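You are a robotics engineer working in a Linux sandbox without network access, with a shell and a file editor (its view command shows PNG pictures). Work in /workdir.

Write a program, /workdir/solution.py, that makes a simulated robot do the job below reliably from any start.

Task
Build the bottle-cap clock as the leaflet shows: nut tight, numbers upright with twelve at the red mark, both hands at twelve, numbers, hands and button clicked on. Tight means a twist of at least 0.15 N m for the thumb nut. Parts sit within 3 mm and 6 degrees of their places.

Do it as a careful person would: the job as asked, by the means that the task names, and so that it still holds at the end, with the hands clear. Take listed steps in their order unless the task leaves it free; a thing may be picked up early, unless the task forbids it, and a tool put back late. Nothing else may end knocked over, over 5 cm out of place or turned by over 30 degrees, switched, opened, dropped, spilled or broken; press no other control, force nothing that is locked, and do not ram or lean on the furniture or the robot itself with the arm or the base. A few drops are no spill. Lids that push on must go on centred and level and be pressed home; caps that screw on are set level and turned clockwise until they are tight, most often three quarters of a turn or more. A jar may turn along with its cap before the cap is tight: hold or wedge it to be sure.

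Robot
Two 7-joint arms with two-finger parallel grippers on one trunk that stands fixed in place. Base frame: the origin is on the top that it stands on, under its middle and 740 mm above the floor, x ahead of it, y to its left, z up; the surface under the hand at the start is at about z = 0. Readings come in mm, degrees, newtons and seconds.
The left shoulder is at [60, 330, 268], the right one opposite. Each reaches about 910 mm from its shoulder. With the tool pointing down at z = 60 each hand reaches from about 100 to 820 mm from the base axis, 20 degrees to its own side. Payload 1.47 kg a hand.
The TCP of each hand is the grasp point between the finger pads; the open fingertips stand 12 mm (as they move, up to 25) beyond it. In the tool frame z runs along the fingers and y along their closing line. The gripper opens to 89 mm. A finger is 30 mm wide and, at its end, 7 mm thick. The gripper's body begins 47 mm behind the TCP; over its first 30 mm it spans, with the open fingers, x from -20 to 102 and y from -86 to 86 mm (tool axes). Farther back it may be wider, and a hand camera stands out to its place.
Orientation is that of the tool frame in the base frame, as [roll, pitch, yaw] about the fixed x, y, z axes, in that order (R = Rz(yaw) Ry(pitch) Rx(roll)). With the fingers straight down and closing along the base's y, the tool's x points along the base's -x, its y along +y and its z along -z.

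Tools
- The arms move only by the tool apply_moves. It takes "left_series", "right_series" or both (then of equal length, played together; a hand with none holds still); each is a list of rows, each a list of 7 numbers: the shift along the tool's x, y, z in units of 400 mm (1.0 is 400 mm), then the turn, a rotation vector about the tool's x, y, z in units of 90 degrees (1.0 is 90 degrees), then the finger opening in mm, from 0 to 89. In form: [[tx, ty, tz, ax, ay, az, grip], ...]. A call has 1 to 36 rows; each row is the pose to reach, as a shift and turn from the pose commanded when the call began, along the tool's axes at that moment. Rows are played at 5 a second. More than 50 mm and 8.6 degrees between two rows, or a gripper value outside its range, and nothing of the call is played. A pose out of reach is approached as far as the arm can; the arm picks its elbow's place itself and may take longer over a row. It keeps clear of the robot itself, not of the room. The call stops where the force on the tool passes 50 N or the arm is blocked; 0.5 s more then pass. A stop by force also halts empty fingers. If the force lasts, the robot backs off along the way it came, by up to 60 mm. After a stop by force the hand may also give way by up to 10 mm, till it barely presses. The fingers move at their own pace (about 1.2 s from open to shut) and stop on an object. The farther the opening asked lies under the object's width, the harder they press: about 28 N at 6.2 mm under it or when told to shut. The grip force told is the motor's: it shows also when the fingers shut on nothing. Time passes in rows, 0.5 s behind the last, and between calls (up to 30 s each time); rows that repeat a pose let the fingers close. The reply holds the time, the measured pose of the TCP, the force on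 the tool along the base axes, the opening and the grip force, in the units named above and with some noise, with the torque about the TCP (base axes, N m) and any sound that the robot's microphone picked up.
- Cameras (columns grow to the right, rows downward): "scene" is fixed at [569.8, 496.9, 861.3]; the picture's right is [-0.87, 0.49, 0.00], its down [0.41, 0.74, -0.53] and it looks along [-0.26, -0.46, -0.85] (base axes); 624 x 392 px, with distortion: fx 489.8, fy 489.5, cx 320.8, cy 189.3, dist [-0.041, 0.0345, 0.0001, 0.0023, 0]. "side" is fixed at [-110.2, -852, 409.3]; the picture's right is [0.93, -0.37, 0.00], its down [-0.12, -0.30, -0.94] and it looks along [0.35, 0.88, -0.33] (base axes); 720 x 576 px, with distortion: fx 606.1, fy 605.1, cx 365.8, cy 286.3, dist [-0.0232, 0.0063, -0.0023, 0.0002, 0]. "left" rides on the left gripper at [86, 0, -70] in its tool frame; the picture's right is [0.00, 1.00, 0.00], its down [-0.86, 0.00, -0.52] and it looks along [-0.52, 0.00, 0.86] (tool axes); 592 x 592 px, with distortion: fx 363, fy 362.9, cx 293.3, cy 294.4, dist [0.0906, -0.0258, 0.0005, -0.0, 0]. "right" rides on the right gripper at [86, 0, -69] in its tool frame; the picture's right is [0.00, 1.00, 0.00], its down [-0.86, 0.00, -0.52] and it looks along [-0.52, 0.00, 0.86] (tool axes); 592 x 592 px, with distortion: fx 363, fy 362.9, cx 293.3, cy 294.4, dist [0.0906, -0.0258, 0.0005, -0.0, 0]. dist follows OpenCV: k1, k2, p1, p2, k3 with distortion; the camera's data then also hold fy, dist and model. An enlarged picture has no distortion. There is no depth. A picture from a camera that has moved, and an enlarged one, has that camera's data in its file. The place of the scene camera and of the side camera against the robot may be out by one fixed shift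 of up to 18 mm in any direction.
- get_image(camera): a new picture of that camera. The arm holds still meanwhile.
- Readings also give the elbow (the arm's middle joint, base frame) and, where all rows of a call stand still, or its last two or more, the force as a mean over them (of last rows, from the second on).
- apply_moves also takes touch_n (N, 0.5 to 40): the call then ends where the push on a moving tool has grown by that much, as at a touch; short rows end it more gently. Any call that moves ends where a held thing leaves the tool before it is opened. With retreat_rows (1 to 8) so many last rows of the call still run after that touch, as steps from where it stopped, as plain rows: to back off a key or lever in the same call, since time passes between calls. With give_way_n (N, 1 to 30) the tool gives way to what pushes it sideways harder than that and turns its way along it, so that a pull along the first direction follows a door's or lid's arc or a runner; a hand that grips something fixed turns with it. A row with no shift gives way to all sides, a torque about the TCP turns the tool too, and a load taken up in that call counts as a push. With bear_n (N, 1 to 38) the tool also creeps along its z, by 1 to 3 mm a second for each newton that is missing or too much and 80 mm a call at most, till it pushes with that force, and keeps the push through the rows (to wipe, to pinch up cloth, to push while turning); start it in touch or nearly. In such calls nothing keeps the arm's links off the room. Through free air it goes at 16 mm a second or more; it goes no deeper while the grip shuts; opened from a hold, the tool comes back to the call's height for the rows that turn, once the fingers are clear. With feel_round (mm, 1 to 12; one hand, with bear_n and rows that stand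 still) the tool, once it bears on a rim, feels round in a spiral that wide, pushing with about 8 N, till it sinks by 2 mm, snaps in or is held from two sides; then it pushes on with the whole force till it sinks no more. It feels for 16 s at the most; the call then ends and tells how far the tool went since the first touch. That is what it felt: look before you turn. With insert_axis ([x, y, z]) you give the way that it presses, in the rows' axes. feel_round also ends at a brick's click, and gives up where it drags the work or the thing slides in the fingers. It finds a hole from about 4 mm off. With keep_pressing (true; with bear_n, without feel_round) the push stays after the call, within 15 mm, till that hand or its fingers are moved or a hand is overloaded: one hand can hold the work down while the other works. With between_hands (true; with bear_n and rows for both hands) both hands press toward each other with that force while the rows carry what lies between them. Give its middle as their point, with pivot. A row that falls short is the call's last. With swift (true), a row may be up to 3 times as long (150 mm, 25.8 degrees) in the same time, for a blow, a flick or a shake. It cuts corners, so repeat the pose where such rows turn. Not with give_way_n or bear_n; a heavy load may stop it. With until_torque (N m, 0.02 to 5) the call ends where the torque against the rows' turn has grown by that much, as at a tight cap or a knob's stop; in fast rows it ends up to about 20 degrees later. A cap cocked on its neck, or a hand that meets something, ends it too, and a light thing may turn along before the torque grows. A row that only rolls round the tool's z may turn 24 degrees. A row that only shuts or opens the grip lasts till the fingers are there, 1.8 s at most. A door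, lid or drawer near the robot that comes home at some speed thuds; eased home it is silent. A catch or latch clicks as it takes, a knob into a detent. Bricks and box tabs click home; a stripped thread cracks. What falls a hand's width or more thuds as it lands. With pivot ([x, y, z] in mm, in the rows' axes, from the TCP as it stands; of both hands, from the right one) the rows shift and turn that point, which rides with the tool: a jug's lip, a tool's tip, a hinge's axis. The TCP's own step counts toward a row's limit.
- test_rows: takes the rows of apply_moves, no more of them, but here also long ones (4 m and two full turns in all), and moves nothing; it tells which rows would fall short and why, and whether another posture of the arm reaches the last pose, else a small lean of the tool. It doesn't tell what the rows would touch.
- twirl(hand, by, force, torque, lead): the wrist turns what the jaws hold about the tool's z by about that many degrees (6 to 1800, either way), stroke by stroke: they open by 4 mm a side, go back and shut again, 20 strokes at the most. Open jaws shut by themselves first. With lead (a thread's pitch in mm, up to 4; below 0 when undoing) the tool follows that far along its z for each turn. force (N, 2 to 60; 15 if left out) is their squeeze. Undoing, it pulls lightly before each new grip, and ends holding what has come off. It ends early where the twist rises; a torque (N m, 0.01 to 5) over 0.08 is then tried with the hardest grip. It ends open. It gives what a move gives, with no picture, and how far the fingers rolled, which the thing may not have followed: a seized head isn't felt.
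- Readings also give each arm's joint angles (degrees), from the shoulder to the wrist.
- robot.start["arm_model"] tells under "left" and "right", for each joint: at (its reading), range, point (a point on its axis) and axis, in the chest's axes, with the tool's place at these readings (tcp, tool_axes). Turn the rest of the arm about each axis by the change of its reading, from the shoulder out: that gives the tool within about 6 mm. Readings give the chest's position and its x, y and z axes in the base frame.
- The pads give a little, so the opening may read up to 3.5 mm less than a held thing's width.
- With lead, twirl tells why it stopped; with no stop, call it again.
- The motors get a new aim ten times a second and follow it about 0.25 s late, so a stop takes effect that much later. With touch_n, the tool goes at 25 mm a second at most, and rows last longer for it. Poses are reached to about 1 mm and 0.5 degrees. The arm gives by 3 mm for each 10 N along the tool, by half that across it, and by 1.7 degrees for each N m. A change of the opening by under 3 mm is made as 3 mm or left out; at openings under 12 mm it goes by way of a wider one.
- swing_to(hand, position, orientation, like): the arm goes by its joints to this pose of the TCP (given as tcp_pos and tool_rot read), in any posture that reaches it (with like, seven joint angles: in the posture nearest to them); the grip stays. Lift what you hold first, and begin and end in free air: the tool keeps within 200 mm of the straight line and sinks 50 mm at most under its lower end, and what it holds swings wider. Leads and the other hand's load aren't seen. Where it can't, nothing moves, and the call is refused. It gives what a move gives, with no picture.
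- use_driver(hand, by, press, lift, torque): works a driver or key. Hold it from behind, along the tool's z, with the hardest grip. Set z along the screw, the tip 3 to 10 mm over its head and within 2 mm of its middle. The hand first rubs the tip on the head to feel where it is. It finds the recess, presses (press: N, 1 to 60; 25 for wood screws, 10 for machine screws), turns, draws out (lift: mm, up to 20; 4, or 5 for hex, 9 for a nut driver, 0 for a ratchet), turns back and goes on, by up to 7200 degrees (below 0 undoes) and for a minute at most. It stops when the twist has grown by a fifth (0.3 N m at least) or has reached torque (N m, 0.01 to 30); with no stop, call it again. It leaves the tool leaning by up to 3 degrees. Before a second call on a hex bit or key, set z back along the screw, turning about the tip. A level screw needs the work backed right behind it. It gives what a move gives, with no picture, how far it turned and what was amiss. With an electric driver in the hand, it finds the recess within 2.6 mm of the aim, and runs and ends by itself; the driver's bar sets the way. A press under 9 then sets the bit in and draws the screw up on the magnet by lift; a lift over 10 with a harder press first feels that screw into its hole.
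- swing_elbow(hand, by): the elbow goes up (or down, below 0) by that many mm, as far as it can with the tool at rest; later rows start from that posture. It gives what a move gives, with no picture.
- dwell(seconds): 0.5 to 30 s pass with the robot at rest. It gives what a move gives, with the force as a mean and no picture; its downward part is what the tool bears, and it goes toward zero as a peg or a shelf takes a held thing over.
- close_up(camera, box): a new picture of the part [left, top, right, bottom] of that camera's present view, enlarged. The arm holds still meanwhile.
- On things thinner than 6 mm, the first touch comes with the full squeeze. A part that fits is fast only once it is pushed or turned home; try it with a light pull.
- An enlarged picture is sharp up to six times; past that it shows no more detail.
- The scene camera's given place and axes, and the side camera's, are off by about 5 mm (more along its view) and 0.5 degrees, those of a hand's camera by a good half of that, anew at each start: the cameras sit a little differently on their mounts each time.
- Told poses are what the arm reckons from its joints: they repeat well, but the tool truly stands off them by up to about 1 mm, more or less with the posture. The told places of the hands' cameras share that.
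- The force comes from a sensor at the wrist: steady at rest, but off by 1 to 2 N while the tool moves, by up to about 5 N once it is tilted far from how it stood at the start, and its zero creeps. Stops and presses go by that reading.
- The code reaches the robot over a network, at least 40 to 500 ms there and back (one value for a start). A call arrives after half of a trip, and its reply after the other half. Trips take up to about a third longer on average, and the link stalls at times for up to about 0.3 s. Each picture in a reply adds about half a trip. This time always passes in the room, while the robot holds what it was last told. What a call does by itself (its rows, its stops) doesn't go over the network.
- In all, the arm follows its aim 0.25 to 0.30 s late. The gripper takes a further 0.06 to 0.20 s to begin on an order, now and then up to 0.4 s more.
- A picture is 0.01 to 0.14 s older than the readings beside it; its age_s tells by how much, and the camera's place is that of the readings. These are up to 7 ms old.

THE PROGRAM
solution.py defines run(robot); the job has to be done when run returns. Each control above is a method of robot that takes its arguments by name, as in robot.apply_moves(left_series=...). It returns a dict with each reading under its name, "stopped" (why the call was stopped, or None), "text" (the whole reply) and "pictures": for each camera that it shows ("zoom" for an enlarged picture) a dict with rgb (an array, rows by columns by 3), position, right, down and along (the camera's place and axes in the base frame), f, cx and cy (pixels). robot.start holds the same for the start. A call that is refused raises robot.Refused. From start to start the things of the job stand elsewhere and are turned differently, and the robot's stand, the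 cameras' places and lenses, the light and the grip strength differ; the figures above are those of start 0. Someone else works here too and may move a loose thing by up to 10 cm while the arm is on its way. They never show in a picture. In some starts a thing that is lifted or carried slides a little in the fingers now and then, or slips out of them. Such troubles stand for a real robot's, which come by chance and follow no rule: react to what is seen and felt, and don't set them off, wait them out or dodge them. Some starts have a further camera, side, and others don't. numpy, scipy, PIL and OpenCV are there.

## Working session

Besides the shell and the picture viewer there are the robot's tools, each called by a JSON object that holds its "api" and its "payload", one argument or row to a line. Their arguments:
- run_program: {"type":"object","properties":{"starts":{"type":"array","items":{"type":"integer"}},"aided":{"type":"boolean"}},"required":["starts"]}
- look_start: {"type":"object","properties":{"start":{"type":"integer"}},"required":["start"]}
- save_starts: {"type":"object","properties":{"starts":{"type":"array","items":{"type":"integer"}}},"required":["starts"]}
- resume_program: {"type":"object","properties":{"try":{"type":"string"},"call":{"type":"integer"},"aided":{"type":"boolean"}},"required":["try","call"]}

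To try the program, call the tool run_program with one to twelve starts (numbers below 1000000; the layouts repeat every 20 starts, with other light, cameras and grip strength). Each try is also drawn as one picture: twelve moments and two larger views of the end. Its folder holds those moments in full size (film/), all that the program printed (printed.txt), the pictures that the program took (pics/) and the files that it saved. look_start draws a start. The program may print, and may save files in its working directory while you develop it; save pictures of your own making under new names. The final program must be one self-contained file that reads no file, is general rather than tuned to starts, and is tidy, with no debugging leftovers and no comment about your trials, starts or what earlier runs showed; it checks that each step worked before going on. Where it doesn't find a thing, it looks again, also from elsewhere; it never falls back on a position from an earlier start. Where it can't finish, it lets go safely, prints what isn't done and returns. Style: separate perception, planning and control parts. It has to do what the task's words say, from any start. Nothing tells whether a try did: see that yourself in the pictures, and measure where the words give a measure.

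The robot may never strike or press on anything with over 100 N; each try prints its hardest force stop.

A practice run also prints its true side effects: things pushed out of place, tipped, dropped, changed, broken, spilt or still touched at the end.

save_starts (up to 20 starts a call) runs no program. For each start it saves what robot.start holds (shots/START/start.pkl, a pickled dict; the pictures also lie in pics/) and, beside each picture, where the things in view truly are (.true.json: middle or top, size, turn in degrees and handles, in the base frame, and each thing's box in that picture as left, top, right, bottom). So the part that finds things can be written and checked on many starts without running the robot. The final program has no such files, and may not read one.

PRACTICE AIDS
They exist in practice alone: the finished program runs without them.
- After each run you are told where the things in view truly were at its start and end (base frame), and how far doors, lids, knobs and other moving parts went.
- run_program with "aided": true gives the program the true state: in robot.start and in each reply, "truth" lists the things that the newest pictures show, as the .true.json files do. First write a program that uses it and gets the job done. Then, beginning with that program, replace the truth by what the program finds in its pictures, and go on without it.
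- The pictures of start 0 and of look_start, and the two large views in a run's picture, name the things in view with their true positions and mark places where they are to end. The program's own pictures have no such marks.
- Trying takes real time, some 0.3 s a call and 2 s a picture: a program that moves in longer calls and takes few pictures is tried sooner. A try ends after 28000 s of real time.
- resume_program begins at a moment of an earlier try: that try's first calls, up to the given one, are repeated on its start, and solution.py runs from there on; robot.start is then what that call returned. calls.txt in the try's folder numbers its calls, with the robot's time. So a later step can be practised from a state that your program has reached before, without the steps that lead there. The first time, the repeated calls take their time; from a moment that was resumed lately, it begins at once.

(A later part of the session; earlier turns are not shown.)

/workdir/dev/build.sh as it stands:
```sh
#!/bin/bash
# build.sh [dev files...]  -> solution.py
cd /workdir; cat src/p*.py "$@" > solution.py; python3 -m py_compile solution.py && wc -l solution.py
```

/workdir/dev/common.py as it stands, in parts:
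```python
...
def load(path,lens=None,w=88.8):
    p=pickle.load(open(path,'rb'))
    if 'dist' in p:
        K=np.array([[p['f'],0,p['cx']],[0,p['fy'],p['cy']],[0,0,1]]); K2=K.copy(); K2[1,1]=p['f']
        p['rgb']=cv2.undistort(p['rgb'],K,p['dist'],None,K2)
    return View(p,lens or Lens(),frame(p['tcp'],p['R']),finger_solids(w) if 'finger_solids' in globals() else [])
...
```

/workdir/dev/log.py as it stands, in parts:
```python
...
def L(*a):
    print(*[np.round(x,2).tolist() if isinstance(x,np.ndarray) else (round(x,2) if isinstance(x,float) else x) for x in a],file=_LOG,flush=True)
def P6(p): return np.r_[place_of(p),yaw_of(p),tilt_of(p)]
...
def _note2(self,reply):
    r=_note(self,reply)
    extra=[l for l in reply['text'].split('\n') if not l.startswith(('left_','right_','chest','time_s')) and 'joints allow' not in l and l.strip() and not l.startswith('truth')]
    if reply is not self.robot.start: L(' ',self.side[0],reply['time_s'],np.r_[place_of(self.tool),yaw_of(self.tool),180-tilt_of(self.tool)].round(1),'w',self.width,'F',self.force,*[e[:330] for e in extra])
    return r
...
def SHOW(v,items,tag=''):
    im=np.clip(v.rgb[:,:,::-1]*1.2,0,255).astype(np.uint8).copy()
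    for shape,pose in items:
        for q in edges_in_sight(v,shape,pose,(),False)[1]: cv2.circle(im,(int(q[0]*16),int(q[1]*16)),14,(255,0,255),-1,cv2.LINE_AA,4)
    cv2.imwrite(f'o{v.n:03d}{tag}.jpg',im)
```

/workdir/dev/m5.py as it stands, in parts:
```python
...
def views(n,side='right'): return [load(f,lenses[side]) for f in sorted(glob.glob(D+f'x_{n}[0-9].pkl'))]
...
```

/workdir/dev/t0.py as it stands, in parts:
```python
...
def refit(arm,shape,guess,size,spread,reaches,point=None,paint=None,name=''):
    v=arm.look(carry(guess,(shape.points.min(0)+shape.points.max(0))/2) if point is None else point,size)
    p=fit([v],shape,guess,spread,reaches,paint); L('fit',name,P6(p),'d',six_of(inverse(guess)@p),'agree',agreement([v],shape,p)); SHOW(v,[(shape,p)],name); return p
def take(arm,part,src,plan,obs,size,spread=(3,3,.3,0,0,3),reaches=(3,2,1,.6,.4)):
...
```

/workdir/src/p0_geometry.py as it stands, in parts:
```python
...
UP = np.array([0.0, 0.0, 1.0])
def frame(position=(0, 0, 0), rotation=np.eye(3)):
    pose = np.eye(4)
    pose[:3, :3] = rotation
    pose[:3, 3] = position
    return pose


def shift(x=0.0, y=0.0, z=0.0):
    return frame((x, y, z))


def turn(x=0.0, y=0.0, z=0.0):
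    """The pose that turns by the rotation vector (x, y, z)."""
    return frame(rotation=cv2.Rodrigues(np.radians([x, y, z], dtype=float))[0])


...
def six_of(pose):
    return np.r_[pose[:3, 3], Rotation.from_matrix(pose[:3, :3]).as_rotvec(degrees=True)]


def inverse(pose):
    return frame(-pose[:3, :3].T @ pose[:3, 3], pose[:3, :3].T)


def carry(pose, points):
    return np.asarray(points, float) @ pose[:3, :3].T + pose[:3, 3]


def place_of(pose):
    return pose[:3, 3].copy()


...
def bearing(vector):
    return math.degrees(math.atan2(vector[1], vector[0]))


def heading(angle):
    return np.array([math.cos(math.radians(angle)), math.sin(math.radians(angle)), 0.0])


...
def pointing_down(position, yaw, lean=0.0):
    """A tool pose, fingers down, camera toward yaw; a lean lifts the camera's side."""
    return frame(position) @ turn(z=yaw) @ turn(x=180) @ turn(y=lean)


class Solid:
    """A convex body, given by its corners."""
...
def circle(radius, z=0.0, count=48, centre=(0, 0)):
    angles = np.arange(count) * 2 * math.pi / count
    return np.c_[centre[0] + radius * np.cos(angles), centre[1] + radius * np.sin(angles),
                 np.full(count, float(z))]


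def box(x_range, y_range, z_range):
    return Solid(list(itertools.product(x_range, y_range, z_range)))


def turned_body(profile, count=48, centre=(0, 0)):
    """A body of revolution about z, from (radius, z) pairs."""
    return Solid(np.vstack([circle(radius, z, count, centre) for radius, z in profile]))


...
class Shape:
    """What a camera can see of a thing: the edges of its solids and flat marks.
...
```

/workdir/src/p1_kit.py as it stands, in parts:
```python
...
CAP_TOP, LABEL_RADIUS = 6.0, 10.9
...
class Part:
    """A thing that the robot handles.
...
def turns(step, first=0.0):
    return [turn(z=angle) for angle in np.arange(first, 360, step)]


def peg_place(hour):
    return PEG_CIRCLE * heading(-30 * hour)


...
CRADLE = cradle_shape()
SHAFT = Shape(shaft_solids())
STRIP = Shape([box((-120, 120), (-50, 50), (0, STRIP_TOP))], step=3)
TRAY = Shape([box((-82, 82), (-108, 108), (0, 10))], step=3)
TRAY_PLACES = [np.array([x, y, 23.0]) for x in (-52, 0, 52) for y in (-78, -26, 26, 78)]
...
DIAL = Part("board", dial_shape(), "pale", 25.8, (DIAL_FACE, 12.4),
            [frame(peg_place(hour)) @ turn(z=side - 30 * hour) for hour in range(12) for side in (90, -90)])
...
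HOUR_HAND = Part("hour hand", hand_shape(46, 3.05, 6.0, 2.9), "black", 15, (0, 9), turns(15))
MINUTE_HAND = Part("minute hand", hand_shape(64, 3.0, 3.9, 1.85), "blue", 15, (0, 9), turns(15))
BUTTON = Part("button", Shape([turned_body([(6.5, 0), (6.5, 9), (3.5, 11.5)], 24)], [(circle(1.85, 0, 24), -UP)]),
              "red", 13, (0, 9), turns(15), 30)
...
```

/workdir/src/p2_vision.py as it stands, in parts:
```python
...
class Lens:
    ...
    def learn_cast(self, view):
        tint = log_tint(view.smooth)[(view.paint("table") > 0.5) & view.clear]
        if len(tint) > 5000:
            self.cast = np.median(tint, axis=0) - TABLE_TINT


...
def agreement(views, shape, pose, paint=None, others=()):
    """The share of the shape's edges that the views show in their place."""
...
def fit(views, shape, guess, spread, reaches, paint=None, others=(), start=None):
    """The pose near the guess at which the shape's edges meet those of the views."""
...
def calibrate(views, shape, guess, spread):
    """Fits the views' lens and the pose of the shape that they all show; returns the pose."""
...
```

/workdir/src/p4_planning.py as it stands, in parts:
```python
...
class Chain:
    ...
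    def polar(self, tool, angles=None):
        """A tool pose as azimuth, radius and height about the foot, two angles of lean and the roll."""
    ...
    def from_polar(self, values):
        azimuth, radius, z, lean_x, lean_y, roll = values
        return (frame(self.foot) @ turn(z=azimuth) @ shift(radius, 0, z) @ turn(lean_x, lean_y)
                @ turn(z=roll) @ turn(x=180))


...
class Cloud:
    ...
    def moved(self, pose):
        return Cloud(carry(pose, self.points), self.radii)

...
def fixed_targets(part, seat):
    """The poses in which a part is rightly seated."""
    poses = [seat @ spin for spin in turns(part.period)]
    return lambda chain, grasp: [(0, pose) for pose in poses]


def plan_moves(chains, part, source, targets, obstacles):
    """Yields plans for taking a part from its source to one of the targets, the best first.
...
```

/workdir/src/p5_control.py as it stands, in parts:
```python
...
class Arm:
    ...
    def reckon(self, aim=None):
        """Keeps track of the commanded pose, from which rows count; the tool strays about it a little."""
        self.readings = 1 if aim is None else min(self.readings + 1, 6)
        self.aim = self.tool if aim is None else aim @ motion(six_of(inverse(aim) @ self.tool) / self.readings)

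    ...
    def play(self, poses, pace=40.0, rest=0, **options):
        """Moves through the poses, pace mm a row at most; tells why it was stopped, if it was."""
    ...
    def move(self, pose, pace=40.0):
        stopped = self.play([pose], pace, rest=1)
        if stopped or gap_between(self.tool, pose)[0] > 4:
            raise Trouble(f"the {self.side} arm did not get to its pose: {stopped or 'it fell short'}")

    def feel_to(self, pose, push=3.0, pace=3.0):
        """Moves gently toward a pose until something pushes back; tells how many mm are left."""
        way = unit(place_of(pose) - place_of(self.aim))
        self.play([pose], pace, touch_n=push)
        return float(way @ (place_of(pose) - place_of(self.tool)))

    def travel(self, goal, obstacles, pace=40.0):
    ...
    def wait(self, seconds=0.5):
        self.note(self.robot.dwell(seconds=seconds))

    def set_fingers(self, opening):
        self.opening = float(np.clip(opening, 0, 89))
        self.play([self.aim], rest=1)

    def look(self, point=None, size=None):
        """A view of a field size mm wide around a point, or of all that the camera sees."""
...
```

View /workdir/tmp/s.png

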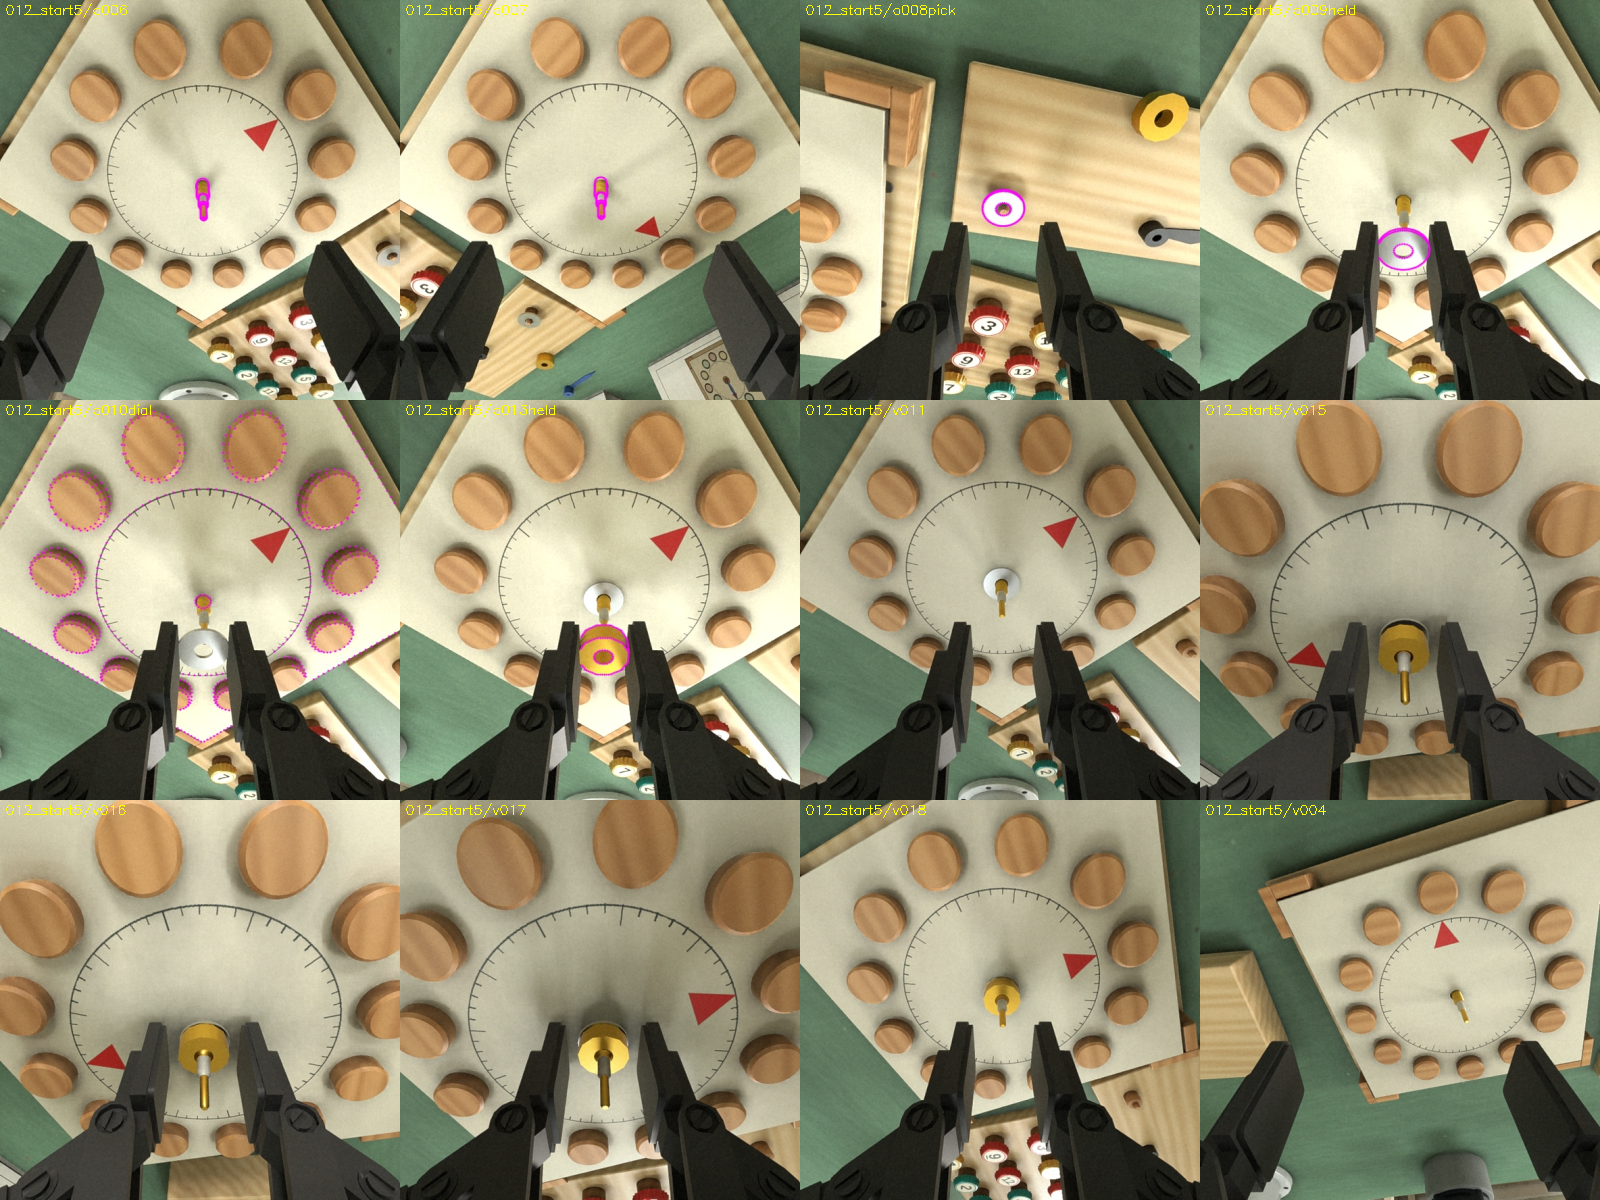

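```bash
cd /workdir && tail -2 runs/012_start5/calls.txt && cat > dev/t4.py <<'EOF'

CAP=Part('cap',Shape([turned_body([(16,0),(13.6,6)],24)],[(circle(LABEL_RADIUS,6),UP)]),'pale',32,(0,3),turns(15))
CAPL=Shape([box((-.1,.1),(-.1,.1),(0,.1))],[(circle(LABEL_RADIUS,6),UP)])
def resume(robot,n):
    now=robot.start; robot.start=_pk.load(open(f'/workdir/shots/{n}/start.pkl','rb')); arms=Arm(robot,'left'),Arm(robot,'right')
    for a in arms: a.wait(); a.reckon(); a.opening=a.width
    return arms
def calibrate_arm(arm,shape,guess,obstacles):
    centre=place_of(guess); az,radius,*_=arm.chain.polar(frame(centre))
    stand=np.array([az,min(radius,600),centre[2]+95,0,0,0.]); views=[]
    for roll,d in ((0,(0,0,120)),(0,(0,0,0)),(125,(0,0,0)),(-125,(0,0,0)),(-60,(0,50,0))):
        arm.travel(arm.chain.from_polar(stand+np.r_[d,0,0,roll]),obstacles); views.append(arm.look(centre+(0,0,8),220))
    arm.lens.learn_cast(views[0])
    pose=calibrate(views,shape,guess,(8,8,0,.2,.2,3)); L('cal',arm.side,six_of(arm.lens.offset),P6(pose),agreement(views,shape,pose)); return pose
def run(robot):
  try:
    _,a=resume(robot,5)
    cr=shift(344.6,-49,0); bd=cr@shift(z=28); st=shift(433.7,-305.8,0)@turn(z=-86); tr=shift(247.4,-305,0)@turn(z=-6.8)
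    mk=lambda *it:[s.moved(p) for sh,p in it for s in sh.solids]
    obs=mk((CRADLE,cr),(DIAL.shape,bd),(SHAFT,cr@shift(z=12)),(STRIP,st),(TRAY,tr))+[Solid([(x,y,z) for y in(-500,300) for x,z in((590,0),(800,0),(760,300),(800,300))])]
    a.opening=60.; bd=calibrate_arm(a,DIAL.shape,bd,obs)
    vs=[]
    for roll in (0,90):
        a.travel(pointing_down(place_of(bd)+(0,0,90),45+roll),obs); vs.append(a.look(place_of(bd)+(0,0,25),60))
    sh=fit(vs,SHAFT,bd@shift(z=-16),(2,2,.5,0,0,0),(2,1.5,1,.6,.4,.3)); L('shaft',six_of(inverse(bd)@sh),agreement(vs,SHAFT,sh)); [SHOW(v,[(SHAFT,sh)]) for v in vs]
    off=shift(*six_of(inverse(bd)@sh)[:2],0)
    for p in TRAY_PLACES:
        c=carry(tr,p)+(0,0,6); az=bearing(c-a.chain.foot); yaw=az+140
        a.travel(pointing_down(c-75*heading(yaw)+(0,0,105),yaw),obs); a.look(c,36)
    def bring(part,src,seat,size,spread,over):
        nonlocal bd
        plan=next(plan_moves([a.chain],part,src,fixed_targets(part,bd@seat),obs))
        shape=part.shape
        if part is CAP: part.shape=CAPL
        hold=take(a,part,src,plan,obs,size,spread)
        a.travel(shift(z=over)@plan.target@inverse(hold),obs)
        hold=inverse(a.tool)@refit(a,part.shape,a.tool@hold,size,(1.5,1.5,.3,0,0,spread[5]),(2,1,.6,.4),name='held')
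        part.shape=shape; L('hold',six_of(hold))
        old=bd; bd=refit(a,DIAL.shape,bd,220,(2,2,1,.3,.3,1),(2,1,.6),name='dial')
        return bd@inverse(old)@plan.target@inverse(hold)
    def leave(part,at):
        a.set_fingers(part.width+5); a.load=None; a.move(shift(z=30)@a.aim,pace=15); a.look(at,70)
    def bear(n,rows=10,**kw):
        a.play([a.aim],rest=rows,bear_n=n,**kw)
    g=bring(CAP,shift(309,-234,23)@turn(z=-22),frame(peg_place(3)+(0,0,9)),45,(3,3,.3,0,0,0),25)
    a.move(shift(z=10)@g); L('cap left',a.feel_to(shift(z=-2)@g)-2)
    for n in (8,15,25): bear(n); L('bear',n,a.tool[2,3]-g[2,3])
    L('pull',a.feel_to(shift(z=5)@a.aim,4,1)); leave(CAP,carry(bd,peg_place(3)+(0,0,12)))
    g=bring(HOUR_HAND,shift(410.1,-317.8,10)@turn(z=-86),off@shift(z=19),100,(3,3,.3,0,0,3),32)
    a.move(shift(z=26)@g); L('hour left',a.feel_to(shift(z=-2)@g)-2)
    for n in (8,15,25): bear(n); L('bear',n,a.tool[2,3]-g[2,3])
    L('pull',a.feel_to(shift(z=5)@a.aim,4,1)); leave(HOUR_HAND,carry(bd,(10,0,25)))
    g=bring(MINUTE_HAND,shift(565.3,-336.7,0)@turn(z=96),off@shift(z=29),130,(3,3,.3,0,0,3),22)
    a.move(shift(z=16)@g); L('minute left',a.feel_to(shift(z=-2)@g)-2)
    for n in (8,15,25): bear(n); L('bear',n,a.tool[2,3]-g[2,3])
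    L('pull',a.feel_to(shift(z=5)@a.aim,4,1)); leave(MINUTE_HAND,carry(bd,(10,0,30)))
    g=bring(BUTTON,shift(533.5,-468.6,0),off@shift(z=38),30,(3,3,.3,0,0,0),14)
    a.move(shift(z=8)@g); L('button left',a.feel_to(shift(z=-2)@g)-2)
    for n in (8,15,25): bear(n); L('bear',n,a.tool[2,3]-g[2,3])
    L('pull',a.feel_to(shift(z=5)@a.aim,4,1)); leave(BUTTON,carry(bd,(0,0,30)))
  except Exception: L(_tb.format_exc())
  L('real',_tm.time()-_T0)
EOF
sed -i "s/\*\[e\[:330\] for e in extra\]/*[e.replace('; the commanded pose now lies on the row\\\\'s line, as far along as the tool got','').replace('the force on the tool changed by as much as was asked','TOUCH')[:330] for e in extra]/" dev/log.py; dev/build.sh dev/log.py dev/t0.py dev/t4.py
```

```text
147 425.8 s apply_moves
148 426.1 s close_up
1099 solution.py
```

```bash
cd /workdir && ls && wc -l src/*.py dev/*.py && cat dev/t4.py
```

```text
__pycache__
dev
pics
runs
shots
solution.py
src
start0
tmp
  226 src/p0_geometry.py
  118 src/p1_kit.py
  244 src/p2_vision.py
  258 src/p4_planning.py
  143 src/p5_control.py
   80 dev/base.py
   48 dev/common.py
   23 dev/e1.py
   13 dev/e2.py
   24 dev/e3.py
   31 dev/e4.py
   13 dev/e5.py
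   31 dev/e6.py
   27 dev/log.py
   27 dev/m1.py
   54 dev/m2.py
   26 dev/m3.py
   14 dev/m4.py
   36 dev/m5.py
   35 dev/m6.py
   26 dev/m7.py
   11 dev/multi.py
   13 dev/sheet.py
   21 dev/t0.py
   50 dev/t1.py
   22 dev/t2.py
   37 dev/t3.py
   62 dev/t4.py
    2 dev/t_col.py
 1715 total

CAP=Part('cap',Shape([turned_body([(16,0),(13.6,6)],24)],[(circle(LABEL_RADIUS,6),UP)]),'pale',32,(0,3),turns(15))
CAPL=Shape([box((-.1,.1),(-.1,.1),(0,.1))],[(circle(LABEL_RADIUS,6),UP)])
def resume(robot,n):
    now=robot.start; robot.start=_pk.load(open(f'/workdir/shots/{n}/start.pkl','rb')); arms=Arm(robot,'left'),Arm(robot,'right')
    for a in arms: a.wait(); a.reckon(); a.opening=a.width
    return arms
def calibrate_arm(arm,shape,guess,obstacles):
    centre=place_of(guess); az,radius,*_=arm.chain.polar(frame(centre))
    stand=np.array([az,min(radius,600),centre[2]+95,0,0,0.]); views=[]
    for roll,d in ((0,(0,0,120)),(0,(0,0,0)),(125,(0,0,0)),(-125,(0,0,0)),(-60,(0,50,0))):
        arm.travel(arm.chain.from_polar(stand+np.r_[d,0,0,roll]),obstacles); views.append(arm.look(centre+(0,0,8),220))
    arm.lens.learn_cast(views[0])
    pose=calibrate(views,shape,guess,(8,8,0,.2,.2,3)); L('cal',arm.side,six_of(arm.lens.offset),P6(pose),agreement(views,shape,pose)); return pose
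def run(robot):
  try:
    _,a=resume(robot,5)
    cr=shift(344.6,-49,0); bd=cr@shift(z=28); st=shift(433.7,-305.8,0)@turn(z=-86); tr=shift(247.4,-305,0)@turn(z=-6.8)
    mk=lambda *it:[s.moved(p) for sh,p in it for s in sh.solids]
    obs=mk((CRADLE,cr),(DIAL.shape,bd),(SHAFT,cr@shift(z=12)),(STRIP,st),(TRAY,tr))+[Solid([(x,y,z) for y in(-500,300) for x,z in((590,0),(800,0),(760,300),(800,300))])]
    a.opening=60.; bd=calibrate_arm(a,DIAL.shape,bd,obs)
    vs=[]
    for roll in (0,90):
        a.travel(pointing_down(place_of(bd)+(0,0,90),45+roll),obs); vs.append(a.look(place_of(bd)+(0,0,25),60))
    sh=fit(vs,SHAFT,bd@shift(z=-16),(2,2,.5,0,0,0),(2,1.5,1,.6,.4,.3)); L('shaft',six_of(inverse(bd)@sh),agreement(vs,SHAFT,sh)); [SHOW(v,[(SHAFT,sh)]) for v in vs]
    off=shift(*six_of(inverse(bd)@sh)[:2],0)
    for p in TRAY_PLACES:
        c=carry(tr,p)+(0,0,6); az=bearing(c-a.chain.foot); yaw=az+140
        a.travel(pointing_down(c-75*heading(yaw)+(0,0,105),yaw),obs); a.look(c,36)
    def bring(part,src,seat,size,spread,over):
        nonlocal bd
        plan=next(plan_moves([a.chain],part,src,fixed_targets(part,bd@seat),obs))
        shape=part.shape
        if part is CAP: part.shape=CAPL
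        hold=take(a,part,src,plan,obs,size,spread)
        a.travel(shift(z=over)@plan.target@inverse(hold),obs)
        hold=inverse(a.tool)@refit(a,part.shape,a.tool@hold,size,(1.5,1.5,.3,0,0,spread[5]),(2,1,.6,.4),name='held')
        part.shape=shape; L('hold',six_of(hold))
        old=bd; bd=refit(a,DIAL.shape,bd,220,(2,2,1,.3,.3,1),(2,1,.6),name='dial')
        return bd@inverse(old)@plan.target@inverse(hold)
    def leave(part,at):
        a.set_fingers(part.width+5); a.load=None; a.move(shift(z=30)@a.aim,pace=15); a.look(at,70)
    def bear(n,rows=10,**kw):
        a.play([a.aim],rest=rows,bear_n=n,**kw)
    g=bring(CAP,shift(309,-234,23)@turn(z=-22),frame(peg_place(3)+(0,0,9)),45,(3,3,.3,0,0,0),25)
    a.move(shift(z=10)@g); L('cap left',a.feel_to(shift(z=-2)@g)-2)
    for n in (8,15,25): bear(n); L('bear',n,a.tool[2,3]-g[2,3])
    L('pull',a.feel_to(shift(z=5)@a.aim,4,1)); leave(CAP,carry(bd,peg_place(3)+(0,0,12)))
    g=bring(HOUR_HAND,shift(410.1,-317.8,10)@turn(z=-86),off@shift(z=19),100,(3,3,.3,0,0,3),32)
    a.move(shift(z=26)@g); L('hour left',a.feel_to(shift(z=-2)@g)-2)
    for n in (8,15,25): bear(n); L('bear',n,a.tool[2,3]-g[2,3])
    L('pull',a.feel_to(shift(z=5)@a.aim,4,1)); leave(HOUR_HAND,carry(bd,(10,0,25)))
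    g=bring(MINUTE_HAND,shift(565.3,-336.7,0)@turn(z=96),off@shift(z=29),130,(3,3,.3,0,0,3),22)
    a.move(shift(z=16)@g); L('minute left',a.feel_to(shift(z=-2)@g)-2)
    for n in (8,15,25): bear(n); L('bear',n,a.tool[2,3]-g[2,3])
    L('pull',a.feel_to(shift(z=5)@a.aim,4,1)); leave(MINUTE_HAND,carry(bd,(10,0,30)))
    g=bring(BUTTON,shift(533.5,-468.6,0),off@shift(z=38),30,(3,3,.3,0,0,0),14)
    a.move(shift(z=8)@g); L('button left',a.feel_to(shift(z=-2)@g)-2)
    for n in (8,15,25): bear(n); L('bear',n,a.tool[2,3]-g[2,3])
    L('pull',a.feel_to(shift(z=5)@a.aim,4,1)); leave(BUTTON,carry(bd,(0,0,30)))
  except Exception: L(_tb.format_exc())
  L('real',_tm.time()-_T0)
```

```bash
cd /workdir && cat src/p0_geometry.py src/p1_kit.py
```

```text
"""Builds the bottle-cap clock in the order of its leaflet.

The file has five parts: geometry, the shapes of the kit, perception, planning
and control; the job at the end ties them together. Lengths are in mm, angles
in degrees, forces in N. A pose is a 4 x 4 matrix in the base frame. In a
part's own frame z is up, the origin lies in the middle of its underside and x
points to twelve o'clock.
"""
import functools
import heapq
import itertools
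import math
from dataclasses import dataclass, field

import cv2
import numpy as np
from scipy import ndimage
from scipy.spatial import ConvexHull
from scipy.spatial.transform import Rotation


class Trouble(Exception):
    """A step did not work out; the message says what was seen or felt."""


# ---------------------------------------------------------------------------
# Geometry
# ---------------------------------------------------------------------------

UP = np.array([0.0, 0.0, 1.0])


def frame(position=(0, 0, 0), rotation=np.eye(3)):
    pose = np.eye(4)
    pose[:3, :3] = rotation
    pose[:3, 3] = position
    return pose


def shift(x=0.0, y=0.0, z=0.0):
    return frame((x, y, z))


def turn(x=0.0, y=0.0, z=0.0):
    """The pose that turns by the rotation vector (x, y, z)."""
    return frame(rotation=cv2.Rodrigues(np.radians([x, y, z], dtype=float))[0])


def motion(six):
    """The pose with the shift six[:3] and the rotation vector six[3:]."""
    return shift(*six[:3]) @ turn(*six[3:])


def six_of(pose):
    return np.r_[pose[:3, 3], Rotation.from_matrix(pose[:3, :3]).as_rotvec(degrees=True)]


def inverse(pose):
    return frame(-pose[:3, :3].T @ pose[:3, 3], pose[:3, :3].T)


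def carry(pose, points):
    return np.asarray(points, float) @ pose[:3, :3].T + pose[:3, 3]


def place_of(pose):
    return pose[:3, 3].copy()


def yaw_of(pose):
    return math.degrees(math.atan2(pose[1, 0], pose[0, 0]))


def tilt_of(pose):
    return math.degrees(math.acos(np.clip(pose[2, 2], -1, 1)))


def level(pose):
    """The upright pose with the same place and heading."""
    return frame(place_of(pose)) @ turn(z=yaw_of(pose))


def wrap(angle, period=360.0):
    return (angle + period / 2) % period - period / 2


def length(vector):
    return float(np.linalg.norm(vector))


def unit(vectors):
    return vectors / np.maximum(np.linalg.norm(vectors, axis=-1, keepdims=True), 1e-9)


def bearing(vector):
    return math.degrees(math.atan2(vector[1], vector[0]))


def heading(angle):
    return np.array([math.cos(math.radians(angle)), math.sin(math.radians(angle)), 0.0])


def gap_between(one, other):
    """Distance and angle between two poses."""
    six = six_of(inverse(one) @ other)
    return length(six[:3]), length(six[3:])


def axes_from(z_axis, x_hint):
    """The rotation with this z axis whose x axis is nearest to the hint."""
    z_axis = unit(np.asarray(z_axis, float))
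    y_axis = np.cross(z_axis, x_hint)
    if length(y_axis) < 1e-6:
        y_axis = np.cross(z_axis, np.roll(z_axis, 1) * (1, -1, 0.5))
    y_axis = unit(y_axis)
    return np.c_[np.cross(y_axis, z_axis), y_axis, z_axis]


def pointing_down(position, yaw, lean=0.0):
    """A tool pose, fingers down, camera toward yaw; a lean lifts the camera's side."""
    return frame(position) @ turn(z=yaw) @ turn(x=180) @ turn(y=lean)


class Solid:
    """A convex body, given by its corners."""

    def __init__(self, corners):
        self.corners = np.asarray(corners, float)
        self.hull = ConvexHull(self.corners)
        self.planes = np.unique(np.round(self.hull.equations, 5), axis=0)
        self.low, self.high = self.corners.min(axis=0), self.corners.max(axis=0)

    def moved(self, pose):
        return Solid(carry(pose, self.corners))

    def distance(self, points):
        """At most the distance of each point from the body; below 0 inside it."""
        return (points @ self.planes[:, :3].T + self.planes[:, 3]).max(axis=-1)

    def hides(self, points, eye, skin=0.05):
        """Which points are behind or inside the body, seen from the eye."""
        start = points @ self.planes[:, :3].T + self.planes[:, 3] + skin
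        slope = (self.planes[:, :3] @ eye + self.planes[:, 3] + skin) - start
        crossing = -start / np.where(np.abs(slope) < 1e-9, 1e-9, slope)
        enters = np.where(slope <= -1e-9, crossing, 0).max(axis=1)
        leaves = np.where(slope > -1e-9, crossing, 1).min(axis=1)
        return np.maximum(enters, 0) < np.minimum(leaves, 1)

    def skin(self, step):
        """Points all over the surface, about step apart."""
        points = []
        for a, b, c in self.corners[self.hull.simplices]:
            count = math.ceil(2 * max(length(b - a), length(c - a), length(c - b)) / step)
            u, v = np.array([(i, j) for i in range(count + 1) for j in range(count + 1 - i)]).T / count
            points.append(a + np.outer(u, b - a) + np.outer(v, c - a))
        points = np.vstack(points)
        points = points[np.argsort(-np.linalg.norm(points - points.mean(axis=0), axis=1))]
        return points[np.unique(np.floor(points / step), axis=0, return_index=True)[1]]

    def edge_points(self, step):
        """Rows of point, direction and the normals of the two faces that meet there."""
        normals, rows = self.hull.equations[:, :3], []
        for face, others in enumerate(self.hull.neighbors):
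            for corner, other in enumerate(others):
                if other > face and normals[face] @ normals[other] < 0.99999:
                    a, b = self.corners[np.delete(self.hull.simplices[face], corner)]
                    rows += line_points(a, b, step, normals[face], normals[other])
        return rows


def line_points(a, b, step, normal, other_normal):
    count = max(1, round(length(b - a) / step))
    return [np.r_[a + (b - a) * (k + 0.5) / count, unit(b - a), normal, other_normal]
            for k in range(count)]


def circle(radius, z=0.0, count=48, centre=(0, 0)):
    angles = np.arange(count) * 2 * math.pi / count
    return np.c_[centre[0] + radius * np.cos(angles), centre[1] + radius * np.sin(angles),
                 np.full(count, float(z))]


def box(x_range, y_range, z_range):
    return Solid(list(itertools.product(x_range, y_range, z_range)))


def turned_body(profile, count=48, centre=(0, 0)):
    """A body of revolution about z, from (radius, z) pairs."""
    return Solid(np.vstack([circle(radius, z, count, centre) for radius, z in profile]))


def prism(outline, z_range):
    return Solid([(x, y, z) for x, y in outline for z in z_range])


class Shape:
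    """What a camera can see of a thing: the edges of its solids and flat marks.

    A mark is a closed outline with the normal of its face; lines are drawn
    as a thin dark stroke rather than as the border between two colours.
    """

    def __init__(self, solids, marks=(), lines=(), step=1.0):
        self.solids = list(solids)
        rows = [row for solid in solids for row in solid.edge_points(step)]
        counts = [len(rows)]
        for group in (marks, lines):
            for outline, normal in group:
                for a, b in zip(outline, np.roll(outline, -1, axis=0)):
                    rows += line_points(a, b, step, normal, normal)
            counts.append(len(rows))
        self.points, self.directions, self.normal_a, self.normal_b = np.hsplit(np.array(rows), 4)
        index = np.arange(len(rows))
        self.sharp = (index >= counts[0]) | (np.sum(self.normal_a * self.normal_b, axis=1) < 0.8)
        self.stroke = index >= counts[1]

    def visible(self, eye):
        """Indices of the edge points in sight, and which of them are on an outline."""
        sight = unit(eye - self.points)
        facing_a = np.sum(sight * self.normal_a, axis=1)
        facing_b = np.sum(sight * self.normal_b, axis=1)
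        outline = (facing_a > 0) != (facing_b > 0)
        index = np.flatnonzero(outline | (self.sharp & (np.minimum(facing_a, facing_b) > 0.15)))
        for solid in self.solids:
            index = index[~solid.hides(self.points[index], eye)]
        return index, outline[index]


# ---------------------------------------------------------------------------
# The shapes of the kit and of the hand
# ---------------------------------------------------------------------------

CRADLE_FLOOR, CRADLE_SEAT = 12.0, 28.0
DIAL_FACE, PEG_TOP, PEG_CIRCLE = 5.0, 14.0, 82.0
RISER_TOP, STRIP_TOP = 35.0, 10.0
CAP_TOP, LABEL_RADIUS = 6.0, 10.9


@dataclass(eq=False)
class Part:
    """A thing that the robot handles.

    Each hold is a frame on the part whose y axis is a line along which the
    fingers can close; they then stand width apart and may touch the part
    between the two heights of the band. After a turn by period about z the
    part looks the same.
    """
    name: str
    shape: Shape
    paint: str
    width: float
    band: tuple
    holds: list
    period: float = 360.0

    @property
    def corners(self):
        return np.vstack([solid.corners for solid in self.shape.solids])


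def turns(step, first=0.0):
    return [turn(z=angle) for angle in np.arange(first, 360, step)]


def peg_place(hour):
    return PEG_CIRCLE * heading(-30 * hour)


def cradle_shape():
    solids = [box((-118, 118), (-118, 118), (0, CRADLE_FLOOR)), box((-34.4, -29.2), (-34.4, 34.4), (12, 16.6))]
    for side in (1, -1):
        solids += [box((-29.2, 34.4), (side * 29.2, side * 34.4), (12, 16.6)),
                   box((29.2, 34.4), (side * 13.3, side * 29.2), (12, 16.6))]
        for end in (1, -1):
            solids += [box((end * 80.3, end * 115.6), (side * 80.3, side * 115.6), (12, CRADLE_SEAT)),
                       box((end * 80.3, end * 115.6), (side * 106.3, side * 115.6), (CRADLE_SEAT, 31.2)),
                       box((end * 106.3, end * 115.6), (side * 80.3, side * 106.3), (CRADLE_SEAT, 31.2))]
    screws = [(circle(4.05, 12.2, 16, centre), UP) for centre in itertools.product((-55, 55), (-100, 100))]
    return Shape(solids, screws, step=3)


def dial_shape():
    pegs = [turned_body([(12.9, DIAL_FACE), (12.9, 12.4), (11.4, PEG_TOP)], 24, peg_place(hour)[:2])
            for hour in range(12)]
    return Shape([box((-105, 105), (-105, 105), (0, DIAL_FACE))] + pegs,
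                 marks=[(circle(4.75, DIAL_FACE, 16), UP)], lines=[(circle(62.9, DIAL_FACE, 96), UP)], step=4)


def shaft_solids():
    return [turned_body([(4.0, 16), (4.0, 33.5), (3.0, 35)], 24), turned_body([(2.8, 35), (2.8, 44.3), (2.0, 45.3)], 24),
            turned_body([(1.75, 45.3), (1.75, 56.6), (1.0, 58)], 24)]


def bored(solids, radius, height, step=1.0):
    """The shape of solids with a hole along z through them."""
    return Shape(solids, [(circle(radius, height, 24), UP), (circle(radius, 0, 24), -UP)], step=step)


def hand_shape(reach, root, belly, bore):
    blade = [(6.5, root), (0.7 * reach, belly), (reach, 0), (0.7 * reach, -belly), (6.5, -root)]
    return bored([turned_body([(7.5, 0), (7.5, 9)], 24), prism(blade, (0.2, 1.4))], bore, 9)


CRADLE = cradle_shape()
SHAFT = Shape(shaft_solids())
STRIP = Shape([box((-120, 120), (-50, 50), (0, STRIP_TOP))], step=3)
TRAY = Shape([box((-82, 82), (-108, 108), (0, 10))], step=3)
TRAY_PLACES = [np.array([x, y, 23.0]) for x in (-52, 0, 52) for y in (-78, -26, 26, 78)]
WASHER_PLACE = np.array([-90.0, -20.0, 20.2])

MOVEMENT = Part("movement", Shape([box((-27.8, 27.8), (-27.8, 27.8), (0, 15.8)), box((27.8, 51.8), (-9.7, 9.7), (0, 2))]
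                                  + shaft_solids(), step=1.5), "black", 56, (5.5, 16), turns(90))
DIAL = Part("board", dial_shape(), "pale", 25.8, (DIAL_FACE, 12.4),
            [frame(peg_place(hour)) @ turn(z=side - 30 * hour) for hour in range(12) for side in (90, -90)])
WASHER = Part("washer", bored([turned_body([(12, 0), (12, 1.6)])], 4.4, 1.6), "steel", 24, (0, 1.6), turns(15), 30)
NUT = Part("nut", bored([turned_body([(11.5, 0), (11.5, 9)], 12)], 4.3, 9), "brass", 22.2, (0, 9), turns(30, 15), 30)
HOUR_HAND = Part("hour hand", hand_shape(46, 3.05, 6.0, 2.9), "black", 15, (0, 9), turns(15))
MINUTE_HAND = Part("minute hand", hand_shape(64, 3.0, 3.9, 1.85), "blue", 15, (0, 9), turns(15))
BUTTON = Part("button", Shape([turned_body([(6.5, 0), (6.5, 9), (3.5, 11.5)], 24)], [(circle(1.85, 0, 24), -UP)]),
              "red", 13, (0, 9), turns(15), 30)

PAD_HALF_WIDTH = 15.0


def fingertip(opening):
    """How far the fingertips stand beyond the TCP; they swing on links of 55 mm."""
    return math.sqrt(55 ** 2 - (opening / 2 - 9) ** 2) - 29.75


def finger_solids(opening, tip=None):
    tip = fingertip(opening) if tip is None else tip
    solids = []
    for side in (1, -1):
        sections = [((-16, 16), (0, 7), (0, 42))], [((-9, 9), (3, 13), (9,)), ((-13, 13), (3, 36), (52, 70))]
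        for group in sections:
            solids.append(Solid([(x, side * (opening / 2 + y), tip - z)
                                 for section in group for x, y, z in itertools.product(*section)]))
    return solids


def body_solids(opening):
    span = max(55, opening / 2 + 42)
    return [box((-20, 20), (-span, span), (-77, -47)), box((20, 102), (-35, 35), (-100, -47)),
            box((-55, 45), (-52, 52), (-150, -77)), turned_body([(45, -280), (45, -150)], 12)]
```

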